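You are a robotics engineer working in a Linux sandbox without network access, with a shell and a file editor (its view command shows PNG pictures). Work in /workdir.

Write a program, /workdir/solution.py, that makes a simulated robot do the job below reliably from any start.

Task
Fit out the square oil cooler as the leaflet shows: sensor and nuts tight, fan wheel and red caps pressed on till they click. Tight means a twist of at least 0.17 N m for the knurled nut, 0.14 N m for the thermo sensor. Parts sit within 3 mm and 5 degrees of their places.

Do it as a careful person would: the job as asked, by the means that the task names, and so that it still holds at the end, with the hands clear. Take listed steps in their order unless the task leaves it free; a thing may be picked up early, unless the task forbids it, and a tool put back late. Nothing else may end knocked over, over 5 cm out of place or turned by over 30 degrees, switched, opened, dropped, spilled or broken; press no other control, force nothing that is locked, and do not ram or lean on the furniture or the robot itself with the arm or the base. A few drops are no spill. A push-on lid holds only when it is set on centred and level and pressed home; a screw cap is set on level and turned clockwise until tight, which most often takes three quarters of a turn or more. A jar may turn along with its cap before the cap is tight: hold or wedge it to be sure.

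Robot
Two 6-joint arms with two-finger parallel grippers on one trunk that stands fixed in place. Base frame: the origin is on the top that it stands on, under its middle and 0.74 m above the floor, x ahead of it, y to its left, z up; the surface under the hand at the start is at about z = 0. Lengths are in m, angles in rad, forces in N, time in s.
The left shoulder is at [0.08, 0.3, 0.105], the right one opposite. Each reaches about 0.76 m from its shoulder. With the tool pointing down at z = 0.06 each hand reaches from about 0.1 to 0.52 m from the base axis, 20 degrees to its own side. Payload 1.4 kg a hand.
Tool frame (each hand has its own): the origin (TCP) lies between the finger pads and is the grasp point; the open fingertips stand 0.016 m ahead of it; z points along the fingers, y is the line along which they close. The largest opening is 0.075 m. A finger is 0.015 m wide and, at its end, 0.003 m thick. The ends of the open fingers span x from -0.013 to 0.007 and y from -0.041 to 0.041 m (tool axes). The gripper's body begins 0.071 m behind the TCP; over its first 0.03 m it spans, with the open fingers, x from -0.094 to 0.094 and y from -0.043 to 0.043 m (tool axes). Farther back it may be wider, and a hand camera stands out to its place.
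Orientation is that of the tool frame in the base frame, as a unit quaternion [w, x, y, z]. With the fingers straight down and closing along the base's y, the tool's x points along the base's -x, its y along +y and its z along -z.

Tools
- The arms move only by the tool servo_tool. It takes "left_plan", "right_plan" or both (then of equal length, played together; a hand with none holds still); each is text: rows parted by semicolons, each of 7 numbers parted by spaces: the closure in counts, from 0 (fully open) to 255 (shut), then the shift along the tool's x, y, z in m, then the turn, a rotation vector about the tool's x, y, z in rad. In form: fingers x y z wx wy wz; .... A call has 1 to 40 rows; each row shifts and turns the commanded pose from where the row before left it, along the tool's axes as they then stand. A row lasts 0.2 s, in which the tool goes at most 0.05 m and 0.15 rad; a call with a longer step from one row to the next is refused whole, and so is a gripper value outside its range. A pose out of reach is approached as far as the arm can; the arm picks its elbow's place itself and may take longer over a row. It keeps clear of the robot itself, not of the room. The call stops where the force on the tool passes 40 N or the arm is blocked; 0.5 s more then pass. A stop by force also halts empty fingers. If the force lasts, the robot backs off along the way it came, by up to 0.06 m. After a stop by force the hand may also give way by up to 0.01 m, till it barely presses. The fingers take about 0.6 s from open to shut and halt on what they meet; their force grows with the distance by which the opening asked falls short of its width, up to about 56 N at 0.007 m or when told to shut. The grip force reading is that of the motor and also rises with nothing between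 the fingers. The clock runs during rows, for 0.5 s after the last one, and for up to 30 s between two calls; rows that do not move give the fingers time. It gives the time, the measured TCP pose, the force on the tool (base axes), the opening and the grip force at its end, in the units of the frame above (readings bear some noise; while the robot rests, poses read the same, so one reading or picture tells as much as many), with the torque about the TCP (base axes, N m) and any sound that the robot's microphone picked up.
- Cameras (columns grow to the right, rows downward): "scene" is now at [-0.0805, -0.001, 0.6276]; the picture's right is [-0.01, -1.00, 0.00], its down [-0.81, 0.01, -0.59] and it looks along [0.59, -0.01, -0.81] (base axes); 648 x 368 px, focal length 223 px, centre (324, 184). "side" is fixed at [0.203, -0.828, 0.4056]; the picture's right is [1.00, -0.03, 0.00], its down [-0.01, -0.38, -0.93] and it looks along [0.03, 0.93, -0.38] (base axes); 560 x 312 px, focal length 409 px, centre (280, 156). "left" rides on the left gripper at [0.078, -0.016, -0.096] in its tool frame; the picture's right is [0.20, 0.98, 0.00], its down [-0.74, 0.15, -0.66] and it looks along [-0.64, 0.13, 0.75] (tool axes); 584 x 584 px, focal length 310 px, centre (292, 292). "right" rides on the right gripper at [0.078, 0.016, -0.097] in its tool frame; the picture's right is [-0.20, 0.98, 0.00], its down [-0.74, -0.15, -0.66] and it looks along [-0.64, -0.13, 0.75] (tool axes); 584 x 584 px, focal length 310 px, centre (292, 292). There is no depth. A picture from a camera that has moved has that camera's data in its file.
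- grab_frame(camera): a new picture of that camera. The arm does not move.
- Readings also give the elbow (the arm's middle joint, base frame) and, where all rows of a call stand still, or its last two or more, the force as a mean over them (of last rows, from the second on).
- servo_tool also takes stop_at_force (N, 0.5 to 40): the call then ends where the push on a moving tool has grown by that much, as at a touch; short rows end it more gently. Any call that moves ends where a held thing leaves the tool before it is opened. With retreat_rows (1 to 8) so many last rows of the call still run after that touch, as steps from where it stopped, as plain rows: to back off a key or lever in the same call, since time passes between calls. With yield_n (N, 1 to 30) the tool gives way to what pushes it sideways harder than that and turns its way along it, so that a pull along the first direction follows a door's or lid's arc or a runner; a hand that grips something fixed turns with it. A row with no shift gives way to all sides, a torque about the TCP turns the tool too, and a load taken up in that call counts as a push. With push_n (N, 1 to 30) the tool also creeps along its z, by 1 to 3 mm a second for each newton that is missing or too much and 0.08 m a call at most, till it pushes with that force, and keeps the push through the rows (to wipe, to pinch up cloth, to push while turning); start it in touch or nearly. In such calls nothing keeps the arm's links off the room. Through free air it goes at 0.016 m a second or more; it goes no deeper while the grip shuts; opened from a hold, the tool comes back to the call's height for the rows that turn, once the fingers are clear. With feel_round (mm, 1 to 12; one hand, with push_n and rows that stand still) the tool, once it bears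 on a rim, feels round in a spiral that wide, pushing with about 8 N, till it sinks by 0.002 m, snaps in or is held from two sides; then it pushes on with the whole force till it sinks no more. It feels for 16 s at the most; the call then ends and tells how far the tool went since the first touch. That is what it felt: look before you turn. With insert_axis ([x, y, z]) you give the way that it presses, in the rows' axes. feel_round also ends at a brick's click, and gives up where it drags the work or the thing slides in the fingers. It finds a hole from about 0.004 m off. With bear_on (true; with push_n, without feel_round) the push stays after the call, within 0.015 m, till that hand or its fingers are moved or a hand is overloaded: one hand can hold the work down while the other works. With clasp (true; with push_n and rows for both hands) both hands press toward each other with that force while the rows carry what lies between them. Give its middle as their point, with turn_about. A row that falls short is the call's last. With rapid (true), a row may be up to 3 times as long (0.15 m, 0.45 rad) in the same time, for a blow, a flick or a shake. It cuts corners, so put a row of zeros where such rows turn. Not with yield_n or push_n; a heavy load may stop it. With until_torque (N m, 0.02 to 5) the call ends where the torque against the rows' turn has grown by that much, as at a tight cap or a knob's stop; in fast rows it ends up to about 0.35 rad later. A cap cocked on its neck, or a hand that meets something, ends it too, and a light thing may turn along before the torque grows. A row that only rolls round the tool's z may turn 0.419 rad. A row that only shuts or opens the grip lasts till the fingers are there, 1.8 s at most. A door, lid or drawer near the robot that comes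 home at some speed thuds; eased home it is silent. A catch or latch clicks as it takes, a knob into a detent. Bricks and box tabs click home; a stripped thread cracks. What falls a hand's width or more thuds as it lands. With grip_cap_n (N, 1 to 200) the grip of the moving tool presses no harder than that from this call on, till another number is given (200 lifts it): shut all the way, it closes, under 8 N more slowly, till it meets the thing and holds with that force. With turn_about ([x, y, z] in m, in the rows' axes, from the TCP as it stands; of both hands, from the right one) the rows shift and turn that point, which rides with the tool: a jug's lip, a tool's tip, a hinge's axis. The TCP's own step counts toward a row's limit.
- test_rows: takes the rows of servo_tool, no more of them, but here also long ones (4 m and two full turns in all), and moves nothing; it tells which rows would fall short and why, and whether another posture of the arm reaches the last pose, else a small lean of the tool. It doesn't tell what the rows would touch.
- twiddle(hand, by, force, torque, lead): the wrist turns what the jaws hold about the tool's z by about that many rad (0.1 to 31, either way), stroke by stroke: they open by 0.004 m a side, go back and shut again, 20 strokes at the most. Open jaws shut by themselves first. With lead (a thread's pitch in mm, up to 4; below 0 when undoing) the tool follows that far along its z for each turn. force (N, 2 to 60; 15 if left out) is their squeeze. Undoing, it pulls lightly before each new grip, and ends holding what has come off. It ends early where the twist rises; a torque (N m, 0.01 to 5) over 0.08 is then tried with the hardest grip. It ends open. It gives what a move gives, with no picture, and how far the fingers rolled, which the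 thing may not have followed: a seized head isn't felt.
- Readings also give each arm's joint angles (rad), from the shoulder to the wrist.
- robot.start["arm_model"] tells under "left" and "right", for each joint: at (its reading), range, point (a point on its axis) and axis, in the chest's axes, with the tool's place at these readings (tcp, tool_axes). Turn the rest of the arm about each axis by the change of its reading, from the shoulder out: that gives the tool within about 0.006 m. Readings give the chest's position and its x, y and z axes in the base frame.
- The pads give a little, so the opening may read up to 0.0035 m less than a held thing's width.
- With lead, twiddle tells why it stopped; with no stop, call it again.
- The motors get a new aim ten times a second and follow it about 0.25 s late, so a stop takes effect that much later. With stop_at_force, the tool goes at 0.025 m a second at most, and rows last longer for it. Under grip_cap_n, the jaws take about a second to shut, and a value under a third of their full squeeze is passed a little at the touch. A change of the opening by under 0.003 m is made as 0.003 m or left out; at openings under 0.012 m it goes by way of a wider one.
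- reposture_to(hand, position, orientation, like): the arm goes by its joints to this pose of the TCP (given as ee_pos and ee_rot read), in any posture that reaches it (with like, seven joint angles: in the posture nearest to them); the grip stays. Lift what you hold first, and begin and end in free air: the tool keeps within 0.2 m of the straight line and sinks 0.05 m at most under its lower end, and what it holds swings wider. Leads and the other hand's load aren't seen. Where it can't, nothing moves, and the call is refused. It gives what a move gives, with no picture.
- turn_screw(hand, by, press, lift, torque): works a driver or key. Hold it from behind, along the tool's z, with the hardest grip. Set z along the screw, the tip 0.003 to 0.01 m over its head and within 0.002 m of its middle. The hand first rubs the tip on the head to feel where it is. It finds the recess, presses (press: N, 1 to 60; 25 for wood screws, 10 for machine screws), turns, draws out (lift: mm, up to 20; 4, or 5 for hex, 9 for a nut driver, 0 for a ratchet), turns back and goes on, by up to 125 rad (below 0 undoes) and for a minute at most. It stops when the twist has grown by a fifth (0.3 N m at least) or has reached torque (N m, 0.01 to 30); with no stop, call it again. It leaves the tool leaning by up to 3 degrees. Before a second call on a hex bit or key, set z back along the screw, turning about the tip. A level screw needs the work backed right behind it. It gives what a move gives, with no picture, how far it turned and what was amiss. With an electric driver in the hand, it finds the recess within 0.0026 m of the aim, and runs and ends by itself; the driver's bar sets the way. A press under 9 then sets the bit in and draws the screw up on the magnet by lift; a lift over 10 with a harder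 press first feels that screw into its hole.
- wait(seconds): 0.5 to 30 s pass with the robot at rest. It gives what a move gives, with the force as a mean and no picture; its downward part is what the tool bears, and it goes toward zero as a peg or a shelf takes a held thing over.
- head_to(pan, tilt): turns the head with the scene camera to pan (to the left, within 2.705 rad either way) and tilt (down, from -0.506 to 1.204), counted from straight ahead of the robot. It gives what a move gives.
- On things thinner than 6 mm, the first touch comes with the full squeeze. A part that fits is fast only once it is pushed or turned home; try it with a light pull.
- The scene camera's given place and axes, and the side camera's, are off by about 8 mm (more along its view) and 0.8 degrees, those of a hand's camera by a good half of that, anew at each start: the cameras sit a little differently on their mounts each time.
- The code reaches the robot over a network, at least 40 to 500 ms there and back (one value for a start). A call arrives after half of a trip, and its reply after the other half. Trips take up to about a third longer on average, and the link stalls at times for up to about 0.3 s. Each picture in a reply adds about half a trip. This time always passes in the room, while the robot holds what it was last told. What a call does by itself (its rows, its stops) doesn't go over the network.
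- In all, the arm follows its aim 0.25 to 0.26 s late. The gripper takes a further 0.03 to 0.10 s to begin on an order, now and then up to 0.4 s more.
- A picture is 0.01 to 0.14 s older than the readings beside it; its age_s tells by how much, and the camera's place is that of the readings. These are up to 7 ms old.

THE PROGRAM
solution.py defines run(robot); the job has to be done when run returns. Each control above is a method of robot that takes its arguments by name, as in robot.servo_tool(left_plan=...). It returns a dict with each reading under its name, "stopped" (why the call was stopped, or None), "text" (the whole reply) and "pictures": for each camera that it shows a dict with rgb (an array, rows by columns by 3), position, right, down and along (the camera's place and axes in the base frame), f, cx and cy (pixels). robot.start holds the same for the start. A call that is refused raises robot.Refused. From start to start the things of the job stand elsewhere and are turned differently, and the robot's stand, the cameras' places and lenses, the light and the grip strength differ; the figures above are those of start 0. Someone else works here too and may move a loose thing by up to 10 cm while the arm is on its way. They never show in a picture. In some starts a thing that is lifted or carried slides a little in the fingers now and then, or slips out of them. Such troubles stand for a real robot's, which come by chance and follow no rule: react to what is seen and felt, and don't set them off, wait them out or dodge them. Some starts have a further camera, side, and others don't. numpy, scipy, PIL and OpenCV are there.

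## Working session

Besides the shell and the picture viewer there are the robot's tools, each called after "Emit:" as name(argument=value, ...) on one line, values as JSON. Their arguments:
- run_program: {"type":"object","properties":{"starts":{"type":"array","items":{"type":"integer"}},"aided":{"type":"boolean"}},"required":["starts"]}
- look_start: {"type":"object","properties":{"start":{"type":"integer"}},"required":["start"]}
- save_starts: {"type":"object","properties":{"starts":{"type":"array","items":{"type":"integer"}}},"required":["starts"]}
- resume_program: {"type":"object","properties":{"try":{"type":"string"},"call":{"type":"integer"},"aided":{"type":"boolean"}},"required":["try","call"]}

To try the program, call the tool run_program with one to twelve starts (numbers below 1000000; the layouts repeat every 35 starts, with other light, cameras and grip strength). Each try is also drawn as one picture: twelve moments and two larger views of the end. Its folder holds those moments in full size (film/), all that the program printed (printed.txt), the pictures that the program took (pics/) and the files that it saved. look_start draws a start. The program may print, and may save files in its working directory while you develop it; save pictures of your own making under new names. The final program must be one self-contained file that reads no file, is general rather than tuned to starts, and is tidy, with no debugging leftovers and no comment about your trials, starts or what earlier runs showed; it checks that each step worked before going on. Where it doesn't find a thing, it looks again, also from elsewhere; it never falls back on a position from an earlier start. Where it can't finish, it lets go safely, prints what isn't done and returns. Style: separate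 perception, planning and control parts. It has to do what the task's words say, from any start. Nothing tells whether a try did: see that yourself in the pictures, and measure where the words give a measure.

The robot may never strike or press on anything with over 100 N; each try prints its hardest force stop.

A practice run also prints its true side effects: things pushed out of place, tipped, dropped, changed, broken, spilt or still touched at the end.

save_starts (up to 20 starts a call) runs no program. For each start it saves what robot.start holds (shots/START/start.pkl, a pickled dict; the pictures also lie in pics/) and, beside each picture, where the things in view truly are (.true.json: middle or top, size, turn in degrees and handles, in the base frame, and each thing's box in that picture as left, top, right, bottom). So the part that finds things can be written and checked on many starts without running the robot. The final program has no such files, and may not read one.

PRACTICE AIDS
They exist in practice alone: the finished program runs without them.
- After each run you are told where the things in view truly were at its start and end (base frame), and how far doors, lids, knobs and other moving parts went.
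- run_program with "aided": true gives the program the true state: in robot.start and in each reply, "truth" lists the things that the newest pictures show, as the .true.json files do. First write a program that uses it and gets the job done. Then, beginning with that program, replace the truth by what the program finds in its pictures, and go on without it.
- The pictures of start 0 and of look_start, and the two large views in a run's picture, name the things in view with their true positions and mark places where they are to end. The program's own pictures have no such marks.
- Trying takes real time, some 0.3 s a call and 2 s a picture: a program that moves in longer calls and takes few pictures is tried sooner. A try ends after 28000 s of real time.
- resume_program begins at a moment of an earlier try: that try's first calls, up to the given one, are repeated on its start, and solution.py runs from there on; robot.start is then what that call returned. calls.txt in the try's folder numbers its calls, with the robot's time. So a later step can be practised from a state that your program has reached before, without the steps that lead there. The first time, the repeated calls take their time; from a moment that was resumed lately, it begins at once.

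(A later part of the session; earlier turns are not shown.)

```bash
cd /workdir && ls && wc -l src/*.py && cat solution.py
```

```text
__pycache__
all.py
ba0.pkl
ba0.py
cfit.py
col0.py
ctx.sh
dev.py
dev2.py
dev3.py
dims1.pkl
dims1.py
dims2.pkl
dims2.py
dims3.pkl
dims3.py
dims4.py
dims5.py
dims6.py
dims7.py
dims8.py
dims9.py
drops.py
ed.py
estat.py
exp.py
fake.py
fall.py
fing0.py
fing1.py
fl.sh
fmiss.py
fset.pkl
fset.py
fstat.pkl
fstat.py
ftest.py
grip0.py
held.py
hstat.py
kerr.py
kfit.py
kfit2.py
kfit3.py
kfit4.py
kfit5.py
kget.pkl
kget.py
kin.py
lay.py
leaf.json
lg.sh
lib.py
lint.py
ltest.py
mont.py
p1.py
pics
plot.py
plotlay.py
prof.py
ptest.out
ptest.py
room0.py
room1.py
room2.py
rstat.py
runs
shots
show.py
solution.py
src
src_016
src_019
src_020
start0
t1.py
t2.py
t3.py
ttest.py
v
wstat.py
   123 src/a_geometry.py
    49 src/a_kinematics.py
   151 src/b_solids.py
   198 src/c_models.py
    25 src/c_robot.py
   223 src/d_tracker.py
   200 src/e_belief.py
   150 src/f_scene.py
   224 src/g_finder.py
   118 src/h_space.py
   336 src/i_grasps.py
   161 src/j_control.py
   404 src/k_job.py
  2362 total
import sys; sys.path.insert(0,'/workdir')
import dev3,dev2,drops
def patch(M,log):
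    s=dev2.start_no()
    if s in (15,17,18): drops.patch(M,log,dict(sensor=1,cap=1,spacer=.7,nut=1))
    if s in (20,21): drops.patch(M,log,dict(sensor=1,shroud=1,motor=1,wheel=1,guard=1,nut=.5))
def run(robot): dev3.logged(robot,patch=patch)
```

```bash
cd /workdir && cat src/a_geometry.py src/a_kinematics.py src/b_solids.py src/c_models.py src/c_robot.py
```

```text
"""Fits out the square oil cooler: sensor, caps, spacers, shroud, motor, wheel, guard, nuts.

Perception fits outlines of the known parts to the pictures and learns from them how far the
arms and cameras are from their readings. Planning picks grasps and ways that the joints allow.
Control moves the arms, and the job checks every step before it goes on.
"""
import itertools
from dataclasses import dataclass, field, replace

import cv2
import numpy as np
from scipy.linalg import block_diag
from scipy.sparse.csgraph import dijkstra
from scipy.spatial import ConvexHull, KDTree
from scipy.spatial.transform import Rotation

MM = 1e-3
DEG = np.pi / 180
UP = np.array([0.0, 0.0, 1.0])


# ======================================================================================
# Geometry: poses are 4 x 4 matrices, a twist is a shift followed by a rotation vector
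# ======================================================================================

def mm(*values):
    return np.array(values, float) * MM


def norm(v):
    return np.linalg.norm(v, axis=-1)


def unit(v):
    return v / np.maximum(norm(v), 1e-12)[..., None]


def wrap(angle, period=2 * np.pi):
    return (angle + period / 2) % period - period / 2


def skew(v):
    return np.array([[0, -v[2], v[1]], [v[2], 0, -v[0]], [-v[1], v[0], 0]], float)


def rotation(vector):
    angle = float(np.sqrt(np.dot(vector, vector)))
    if angle < 1e-12:
        return np.eye(3)
    k = skew(vector) / angle
    return np.eye(3) + np.sin(angle) * k + (1 - np.cos(angle)) * k @ k


def rotation_vector(matrix):
    return Rotation.from_matrix(matrix[:3, :3]).as_rotvec()


def pose(position=(0, 0, 0), matrix=None):
    out = np.eye(4)
    out[:3, 3] = position
    if matrix is not None:
        out[:3, :3] = matrix
    return out


def upright(x=0.0, y=0.0, z=0.0, yaw=0.0):
    return pose((x, y, z), rotation(UP * yaw))


def turned(axis, angles):
    """Poses turned about the x, y or z axis (0, 1, 2), one for each angle."""
    a, b = (axis + 1) % 3, (axis + 2) % 3
    out = np.tile(np.eye(4), np.shape(angles) + (1, 1))
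    out[..., a, a] = out[..., b, b] = np.cos(angles)
    out[..., b, a], out[..., a, b] = np.sin(angles), -np.sin(angles)
    return out


def inverse(frame):
    out = frame.copy()
    out[..., :3, :3] = np.swapaxes(frame[..., :3, :3], -1, -2)
    out[..., :3, 3:] = -out[..., :3, :3] @ frame[..., :3, 3:]
    return out


def apply(frame, points):
    return np.asarray(points) @ frame[:3, :3].T + frame[:3, 3]


def from_twist(twist):
    return pose(twist[:3], rotation(twist[3:]))


def to_twist(frame):
    return np.r_[frame[:3, 3], rotation_vector(frame)]


def adjoint(frame):
    """Takes a small twist given in a frame to the frame's parent."""
    r = frame[:3, :3]
    return np.block([[r, skew(frame[:3, 3]) @ r], [np.zeros((3, 3)), r]])


def shifted(frame, shift):
    return pose(shift) @ frame


def raised(frame, height):
    return shifted(frame, UP * height)


def yaw_of(frame):
    return np.arctan2(frame[1, 0] - frame[0, 1], frame[0, 0] + frame[1, 1])


def tilt_of(frame):
    return np.arccos(np.clip(frame[2, 2], -1, 1))


def spread(*sigmas):
    return np.diag(np.square(sigmas))


# ======================================================================================
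# Kinematics: angles are swing, shoulder, elbow, wrist pitch, wrist yaw and roll, all zero
# with the upper arm upright and the hand stretched ahead. Arrays of postures are allowed.
# ======================================================================================

BASES = {"left": mm(60, 300, 105), "right": mm(60, -300, 105)}
LINKS = mm((20, 0, 0), (0, 0, 264), (245, 0, 60), (74, 0, 0), (0, 0, 0), (166.3, 0, -44))
AXES = (2, 1, 1, 1, 2, 0)
LOWEST = np.array([-2.5, -1.536, -1.25, -1.536, -1.536, -2.059])
HIGHEST = np.array([2.5, 2.059, 1.483, 1.536, 1.536, 2.059])
FINGERS_AHEAD = turned(1, np.pi / 2)
FINGERS_DOWN = turned(1, np.pi)


def link_frames(side, angles, faults=(np.eye(4),) * 7):
    """The frames of the six links, each at its joint, and that of the tool."""
    frames, frame = [], pose(BASES[side])
    for index, (axis, link) in enumerate(zip(AXES, LINKS)):
        frames.append(frame @ faults[index] @ turned(axis, angles[..., index]))
        frame = frames[-1] @ pose(link)
    return frames + [frame @ faults[6] @ FINGERS_AHEAD]


def tool_pose(side, angles):
    return link_frames(side, angles)[-1]


def joint_angles(side, tool):
    """The posture for a pose of the tool; not a number where the arm is too short."""
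    out, upper, fore, wrist = LINKS[:4, 0] + 1j * LINKS[:4, 2]
    hand = tool @ inverse(pose(LINKS[5]) @ FINGERS_AHEAD)
    place = hand[..., :3, 3] - BASES[side]
    swing = np.arctan2(place[..., 1], place[..., 0])
    hand = turned(2, -swing) @ hand
    dip = wrap(np.arctan2(-hand[..., 2, 0], hand[..., 0, 0]) - np.pi / 2) + np.pi / 2
    span = norm(place[..., :2]) + 1j * place[..., 2] - out - wrist * np.exp(-1j * dip)
    with np.errstate(invalid="ignore"):
        bend = np.arccos((abs(upper) ** 2 + abs(span) ** 2 - abs(fore) ** 2) / (2 * abs(upper * span)))
        shoulder = np.pi / 2 - np.angle(span) - bend
        slant = -np.angle((span - upper * np.exp(-1j * shoulder)) / fore)
    return np.stack([swing, shoulder, slant - shoulder, dip - slant, np.arcsin(hand[..., 1, 0].clip(-1, 1)),
                     np.arctan2(-hand[..., 1, 2], hand[..., 1, 1])], -1)


def joint_room(angles):
    """How far the posture is from the nearest end stop."""
    return np.nan_to_num(np.minimum(angles - LOWEST, HIGHEST - angles).min(-1), nan=-1.0)


# ======================================================================================
# Perception: solids, their outlines, and what they hide
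# ======================================================================================
# An outline is a list of strokes (points, tangents, shade). The inside of a stroke lies to
# its left; shade is +1 where the inside is the brighter side, -1 the darker, 0 either.

def straight_stroke(a, b, shade, gap):
    count = max(2, int(norm(b - a) / gap + 0.37))
    along = (np.arange(count) + 0.5) / count
    return a + along[:, None] * (b - a), np.tile(unit(b - a), (count, 1)), shade


def round_stroke(centre, radius, shade, gap):
    count = max(20, int(2 * np.pi * radius / gap))
    angle = np.arange(count) * 2 * np.pi / count
    c, s = np.cos(angle), np.sin(angle)
    return centre + radius * np.c_[c, s, 0 * c], np.c_[-s, c, 0 * c], shade


@dataclass
class Line:
    a: np.ndarray
    b: np.ndarray
    shade: int = 0
    gap: float = 4 * MM

    def strokes(self, eye):
        return [straight_stroke(self.a, self.b, self.shade, self.gap)]

    def hides(self, points, eye):
        return False


@dataclass
class Rod:
    a: np.ndarray
    b: np.ndarray
    radius: float
    shade: int = 0
    gap: float = 4 * MM

    def strokes(self, eye):
        axis = unit(self.b - self.a)
        out = eye - self.a - axis * np.dot(eye - self.a, axis)
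        lean = min(1.0, self.radius / max(norm(out), 1e-9))
        front = unit(out) * self.radius * lean
        side = np.cross(axis, unit(out)) * self.radius * np.sqrt(1 - lean ** 2)
        if lean == 1.0:
            return []
        return [straight_stroke(self.a + front + side, self.b + front + side, self.shade, self.gap),
                straight_stroke(self.b + front - side, self.a + front - side, self.shade, self.gap)]

    def hides(self, points, eye):
        return False


@dataclass
class Hoop:
    """A level ring of round wire."""
    radius: float
    height: float
    wire: float
    gap: float = 5 * MM

    def strokes(self, eye):
        points, tangents, _ = round_stroke(UP * self.height, self.radius, 0, self.gap)
        side = unit(np.cross(tangents, eye - points)) * self.wire
        return [(points + side, tangents, 0), (points - side, -tangents, 0)]

    def hides(self, points, eye):
        return False


@dataclass
class Tube:
    """An upright cylinder. Its edges: t top, s sides, f foot, h bore's top, i bore's foot."""
    x: float
    y: float
    radius: float
    low: float
    high: float
    bore: float = 0.0
    edges: dict = field(default_factory=dict)
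    gap: float = 2 * MM

    def strokes(self, eye):
        foot, top = np.array([self.x, self.y, self.low]), np.array([self.x, self.y, self.high])
        rings = {"t": (top, self.radius), "f": (foot, self.radius),
                 "h": (top, self.bore), "i": (foot, self.bore)}
        out = []
        for name, shade in self.edges.items():
            if name == "s":
                out += Rod(foot, top, self.radius, shade, self.gap).strokes(eye)
            else:
                out.append(round_stroke(*rings[name], shade, self.gap))
        return out

    def hides(self, points, eye):
        slack = 0.1 * MM
        ray = eye - points
        rise = np.where(np.abs(ray[:, 2]) < 1e-9, 1e-9, ray[:, 2])
        ends = (np.array([[self.low + slack], [self.high - slack]]) - points[:, 2]) / rise
        first, last = np.maximum(ends.min(0), 0), np.minimum(ends.max(0), 1)
        start, way = points[:, :2] - (self.x, self.y), ray[:, :2]
        nearest = np.clip(-(start * way).sum(1) / ((way * way).sum(1) + 1e-12), first, last)
        near, enter, leave = (norm(start + way * t[:, None]) for t in (nearest, first, last))
        return ((first < last) & (near < self.radius - slack)
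                & (np.maximum(enter, leave) > self.bore + slack))


class Block:
    """A convex body that only hides things."""

    def __init__(self, corners):
        self.corners = np.asarray(corners, float)
        self.faces = np.unique(ConvexHull(self.corners).equations.round(7), axis=0)

    def strokes(self, eye):
        return []

    def hides(self, points, eye):
        height = points @ self.faces[:, :3].T + self.faces[:, 3] + 0.1 * MM
        slope = (eye - points) @ self.faces[:, :3].T
        slope[np.abs(slope) < 1e-12] = 1e-12
        crossing = -height / slope
        first = np.where(slope < 0, crossing, 0).max(1).clip(0)
        return first < np.where(slope > 0, crossing, 1).min(1).clip(max=1)


@dataclass
class Balls:
    centres: np.ndarray
    radii: np.ndarray

    def hides(self, points, eye):
        ahead = unit(points - eye) @ (self.centres - eye).T
        reached = np.clip(ahead, 0, norm(points - eye)[:, None])
        return (norm(self.centres - eye) ** 2 - reached * (2 * ahead - reached) < self.radii ** 2).any(1)


def hidden(bodies, points, eye):
    """Which points the bodies, pairs of (solids, pose), hide from the eye."""
    out = np.zeros(len(points), bool)
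    for solids, frame in bodies:
        back = inverse(frame)
        local, local_eye = apply(back, points), apply(back, eye)
        for solid in solids:
            out |= solid.hides(local, local_eye)
    return out


# ======================================================================================
# Perception: models of the things (sizes in mm, origins in the middle of their feet)
# ======================================================================================

def tube(radius, low, high, bore=0.0, at=(0, 0), gap=2.0, **edges):
    return Tube(*mm(*at, radius, low, high, bore), edges, gap * MM)


def chain(points, shade=0, gap=4.0, closed=False):
    points = mm(*points, *points[:closed])
    return [Line(a, b, shade, gap * MM) for a, b in zip(points, points[1:])]


def box_corners(x, y, z):
    return mm(*itertools.product(x, y, z))


CORNERS = [(72, 72), (-72, 72), (-72, -72), (72, -72)]
PORTS = [(114, -40), (-114, -40)]
SENSOR_BOSS = (114, 40)


def cooler_marks():
    """What tells the cooler's two ends apart."""
    label = [(-129.2, 9.8, 46), (-98.9, 9.8, 46), (-98.9, 60.1, 46), (-129.2, 60.1, 46)]
    out = chain(label, 0, 3, True) + [tube(12.7, 46, 55.4, 7.25, SENSOR_BOSS, t=0, h=-1, f=0)]
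    for port in PORTS:
        out += [tube(8.75, 51.7, 64, 6.15, port, t=0, h=-1, s=0), tube(15, 46, 51.7, 0, port, t=0, f=0)]
    return out


def cooler_solids():
    out = [Rod(mm(-84, y, 43.7), mm(84, y, 43.7), 1.5 * MM, 1, 7 * MM) for y in np.linspace(-60, 60, 10)]
    for corner in CORNERS:
        out += [tube(2.85, 45, 122, at=corner, gap=3, s=0), tube(2.85, 122, 136.5, at=corner, gap=1.5, s=0)]
    for side in (1, -1):
        out += chain([(side * 136.7, -80, 44.8), (side * 136.7, 80, 44.8)])
        out += chain([(86, side * 84.4, 44.9), (-86, side * 84.4, 44.9)])
        out += chain([(side * 87.8, -side * 60, 45.5), (side * 87.8, side * 60, 45.5)], -1, 2)
        for end in (1, -1):
            out += chain([(end * 94, side * 83.6, 44.8), (end * 132, side * 83.6, 44.8)])
    return out + cooler_marks() + [Block(box_corners((-136, 136), (-83, 83), (0, 41)))]


def shroud_solids():
    out = [tube(69.9, 0, 60, 66.9, gap=4, t=0, h=0, f=-1, i=1, s=-1),
           tube(27.85, 0, 14, 25.3, t=0, h=0, f=-1), tube(25.3, 0, 5)]
    for corner in CORNERS:
        spoke = upright(yaw=np.arctan2(corner[1], corner[0]))
        out += [tube(8.74, 0.6, 59.7, 3.61, corner, t=0, h=-1, s=-1, f=-1),
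                Block(apply(spoke, box_corners((69, 93), (-2, 2), (0, 60)))),
                Rod(*apply(spoke, mm((30, 0, 3.2), (64, 0, 3.2))), 4.3 * MM, -1, 3 * MM)]
    return out


def guard_solids():
    out = [tube(18.6, 0, 16.7, t=0, s=-1, f=-1)] + [Hoop(*mm(28.9 + 10 * ring, 2.5, 1.05)) for ring in range(5)]
    for corner in CORNERS:
        spoke = upright(yaw=np.arctan2(corner[1], corner[0]))
        out += [tube(7.75, 0.4, 3.8, 3.65, corner, t=0, h=0, f=0),
                Rod(*apply(spoke, mm((20, 0, 3.3), (94, 0, 3.3))), 1.0 * MM)]
    return out


def wheel_solids():
    out = [tube(20.9, 12.3, 23.6, t=0, s=0, f=0), tube(20.9, 0, 12.3)]
    blade = np.array([(17.1, -9.6, 3.3), (58.6, -19.5, 3.3), (63.3, -0.6, 8.7), (59, 18.6, 14.1), (18.9, 1.9, 14.1)])
    for turn in turned(2, np.arange(7) * 2 * np.pi / 7):
        corners = apply(turn, blade)
        out += chain(corners) + [Block(mm(*corners, *(corners - UP)))]
    return out


def motor_solids():
    return [tube(24, 0.8, 25.8, t=0, s=0, f=0), tube(24, 14.9, 21.4, t=1, f=-1), tube(3.95, 26, 39.3, s=0, t=0)]


def sensor_solids():
    foot, top = ([apply(turn, (0, 13.5, z)) for turn in turned(2, np.arange(6) * np.pi / 3)] for z in (8, 20.1))
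    out = chain(foot, 0, 2, True) + chain(top, 0, 2, True) + [Block(mm(*foot, *top))]
    out += [line for edge in zip(foot, top) for line in chain(edge, 0, 2)]
    return out + [tube(8.85, 20.1, 27.6, t=0, s=-1, f=-1), tube(6.8, 0.6, 8, s=0, f=0)]


def finger_outline(width):
    edge = np.array([(5.4, 24.2, -50), (5.6, 16.5, -32), (5.6, 8.5, -13), (5.5, 6.1, 0), (4.9, 3.8, 16),
                     (4.9, 0.8, 16), (-6.3, 0.8, 15), (-18.1, 0.8, 2), (-30.6, 1.6, -12), (-52.4, 3.05, -36)])
    edge[:, 1] += width / 2 / MM
    return chain(edge, -1, 2.5) + chain(edge[::-1] * (1, -1, 1), -1, 2.5)


def gripper_blocks(width):
    """What the gripper hides from its own camera."""
    sections = ((17, -7, 5), (-13, -33, 10), (-62, -82, 32))
    rings = [box_corners((back, 7), (0, thick), (z,)) + (0, width / 2, 0) for z, back, thick in sections]
    fingers = [Block(np.vstack(pair) * (1, side, 1)) for pair in zip(rings, rings[1:]) for side in (1, -1)]
    return fingers + [Block(box_corners((-90, 0), (-50, 50), (-120, -62)))]


@dataclass
class Bulk:
    """The room that a thing takes up: a box whose upright edges are rounded. It may lean ahead."""
    middle: np.ndarray
    half: np.ndarray
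    rounding: float
    lean: float = 0.0

    def distance(self, points):
        """Measured level; under zero within its rounding."""
        return norm(np.maximum(np.abs(points - self.middle) - self.half, 0)[..., :2]) - self.rounding


def post(radius, high, at=(0, 0)):
    return Bulk(mm(*at, high / 2), mm(0, 0, high / 2), radius * MM)


def crate(x, y, z):
    ends = mm(x, y, z)
    return Bulk(ends.mean(1), np.ptp(ends, axis=1) / 2, 0.0)


def wreath(count, radius, z, size):
    """Balls (x, y, z, radius) in a ring."""
    angles = (np.arange(count) + 0.5) * 2 * np.pi / count
    return [(radius * np.cos(angle), radius * np.sin(angle), z, size) for angle in angles]


@dataclass(eq=False)
class Kind:
    name: str
    count: int
    radius: float
    height: float
    folds: int              # how often it looks the same in one turn; 0 where it is round
    solids: list
    bulks: list = None      # it as an obstacle
    balls: list = None      # it as a load
    roughness: float = 0.15  # by how much its outline may be wrong
    clarity: float = 1.0    # how much of its outline shows as edges, compared with other things
    rests: tuple = ()       # how else it can lie: its tilt in degrees and the height of its middle

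    def __post_init__(self):
        size = min(self.radius, self.height / 2)
        self.bulks = self.bulks or [post(self.radius, self.height)]
        self.balls = mm(*(self.balls or wreath(4, self.radius - size, size, size)))
        self.radius, self.height, self.roughness = mm(self.radius, self.height, self.roughness)
        self.middle = UP * self.height / 2
        self.rests = [pose(mm(0, 0, lift)) @ turned(1, tilt * DEG) @ pose(-self.middle) for tilt, lift in self.rests]


COOLER = Kind("oil cooler", 1, 150, 138, 1, cooler_solids(),
              [crate((-138, 138), (-86, 86), (0, 46)), post(12.7, 55.4, SENSOR_BOSS)]
              + [post(3, 138, corner) for corner in CORNERS] + [post(9, 64, port) for port in PORTS])
SHROUD = Kind("fan shroud", 1, 110, 60, 4, shroud_solids(),
              [post(9, 60, corner) for corner in CORNERS] + [post(28, 14)]
              + [post(4, 60, at[:2]) for at in wreath(32, 68.5, 0, 0) + wreath(4, 82, 0, 0)],
              wreath(12, 55, 15, 15) + wreath(4, 102, 9, 9) + wreath(4, 102, 51, 9) + wreath(4, 20, 15, 15))
GUARD = Kind("fan guard", 1, 109, 17, 4, guard_solids(),
             [post(18.6, 17), post(70, 4)] + [post(8, 4, corner) for corner in CORNERS],
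             wreath(20, 62, 5, 5) + wreath(12, 38, 5, 5) + wreath(4, 102, 7, 7) + wreath(4, 82, 5, 5), clarity=0.85)
WHEEL = Kind("fan wheel", 1, 62.5, 24, 7, wheel_solids(), [post(21, 24), post(63, 14)],
             wreath(16, 55, 7, 7) + wreath(8, 30, 7, 7))
MOTOR = Kind("fan motor", 1, 24, 40, 0, motor_solids(), [post(24, 26), post(4, 40)],
             rests=((90, 24), (145, 18.7)))
SENSOR = Kind("thermo sensor", 1, 13.3, 35, 6, sensor_solids(), rests=((90, 11.7), (58, 15)))
CAP = Kind("port cap", 2, 13, 16, 0, [tube(12.9, 0.3, 15.5, t=0, s=0, f=0), tube(9, 0.3, 0.3, f=0)],
           rests=((90, 13), (180, 8)))
SPACER = Kind("rubber spacer", 4, 10, 12, 0, [tube(9.95, 0.5, 11.5, 3.45, t=0, h=0, s=-1, f=-1, i=0)],
              rests=((90, 10),))
NUT = Kind("knurled nut", 4, 12, 16, 0,
           [tube(12, 5.1, 15.6, 3.15, t=0, h=-1, s=0, f=0), tube(6.8, 0, 5.1, 3.15, s=0, f=0, i=-1)],
           rests=((90, 12), (180, 8), (45, 10.5)))
PARTS = [COOLER, SHROUD, GUARD, WHEEL, MOTOR, SENSOR, CAP, NUT, SPACER]

# What stands about. The bench's origin lies on its left edge, under a shelf; a leaflet's in
# the middle of its lower edge. The right end of the bench is taken up by another job.
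BENCH_TOP = crate((-62, 731), (-1030, 0), (0, 0))
OTHER_JOB = (150, 500), (-1400, -1045), (0, 130)
BENCH = Kind("bench", 1, 1500, 0, 1,
             chain([(-62, -1200, 0), (-62, 0, 0), (731, 0, 0), (731, -250, 0)], -1, 15)
             + chain([(600, 45, 205), (97, 45, 205), (97, 295, 205)], 0, 15)
             + chain([(600, 45, 187), (97, 45, 187)], 0, 15) + [Block(box_corners(*OTHER_JOB))],
             [crate((85, 740), (35, 600), (0, 600)), crate((735, 800), (-2000, 600), (0, 900)), crate(*OTHER_JOB)],
             roughness=6)
LEAFLET = Kind("leaflet", 2, 260, 265, 1,
               chain([(0, 210, 3), (0, -210, 3), (148, -210, 265), (148, 210, 265)], 1, 15, True)
               + [Block(mm(*[(x, y, z) for y in (-210, 210) for x, z in ((0, 0), (149, 264), (190, 0))]))],
               [Bulk(mm(75, 0, 132), mm(7, 213, 156), 0.0, 29.5 * DEG), crate((-8, 190), (-212, 212), (0, 3))],
               roughness=2)
TRAY = Kind("scrap tray", 1, 82, 26, 2,
            chain([(60, 53, 25), (-60, 53, 25), (-60, -53, 25), (60, -53, 25)], 0, 8, True)
            + [Block(box_corners((-59, 59), (-52, 52), (0, 24)))], [crate((-63, 63), (-56, 56), (0, 27))], roughness=3)
INSULATOR = Kind("burnt insulator", 1, 14, 32, 0,
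                 [tube(14, 0.3, 10, t=0, s=-1, f=-1), tube(10.3, 10, 31.7, 7.6, t=0, h=-1, s=-1)], roughness=1)
CLUTTER = [TRAY, INSULATOR]
KINDS = sorted([BENCH, LEAFLET] + CLUTTER + PARTS, key=lambda kind: -kind.radius)


ROBOT_STANDS = [post(52, 130), crate((-60, 25), (-25, 25), (0, 350)), crate((-150, 0), (-60, 60), (350, 700))]
ROBOT_STANDS += [bulk for y in (300, -300)
                 for bulk in (post(52, 145, (65, y)), crate((22, 98), (y - 102, y + 102), (0, 20)))]


def robot_balls(side, frames, width, load=()):
    """Centres and radii of balls that cover an arm and its load; the first four cover the upper arm."""
    finger = mm((-1, 2, 12.5, 3.5), (-2, 2.5, 5, 5), (-10, 2, 4, 4), (-1, 3.5, -5, 5.5), (-12, 3, -7, 6),
                (-22, 2, -8, 4), (-1, 6, -18, 7), (-16, 5, -21, 8), (-32, 4, -23, 7), (-3, 9, -32, 9),
                (-24, 8, -38, 11), (-45, 6, -38, 8), (-7, 13, -48, 13), (-35, 12, -54, 13), (-62, 8, -51, 10),
                (-76, 7, -56, 8), (-89, 6, -58, 7))
    finger[:, 1] += width / 2
    stalk = -17 if side == "left" else 17
    body = mm(*[(x, y, -83, 12) for x in (-10, -33, -57, -80) for y in (-31, -10, 10, 31)],
              *[(x, stalk * (x + 15) / 100, -110, 8) for x in (0, 20, 40, 60)],
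              (85, stalk, -104, 14), (-44, 0, -118, 33), (-44, 0, -150, 33), (-44, 0, -180, 34))
    shapes = {1: mm(*[(0, 0, z, 46) for z in (80, 140, 200, 264)]),
              2: mm((5, 0, 55, 58), *[(x, 0, 60, 42) for x in (65, 110, 155, 200, 245)]),
              3: mm((35, 0, 15, 40), (74, 0, 65, 36)),
              6: np.vstack([finger, finger * (1, -1, 1, 1), body, np.reshape(load, (-1, 4))])}
    centres = [balls[:, :3] @ np.swapaxes(frames[link][..., :3, :3], -1, -2) + frames[link][..., None, :3, 3]
               for link, balls in shapes.items()]
    return np.concatenate(centres, -2), np.concatenate([balls[:, 3] for balls in shapes.values()])
```

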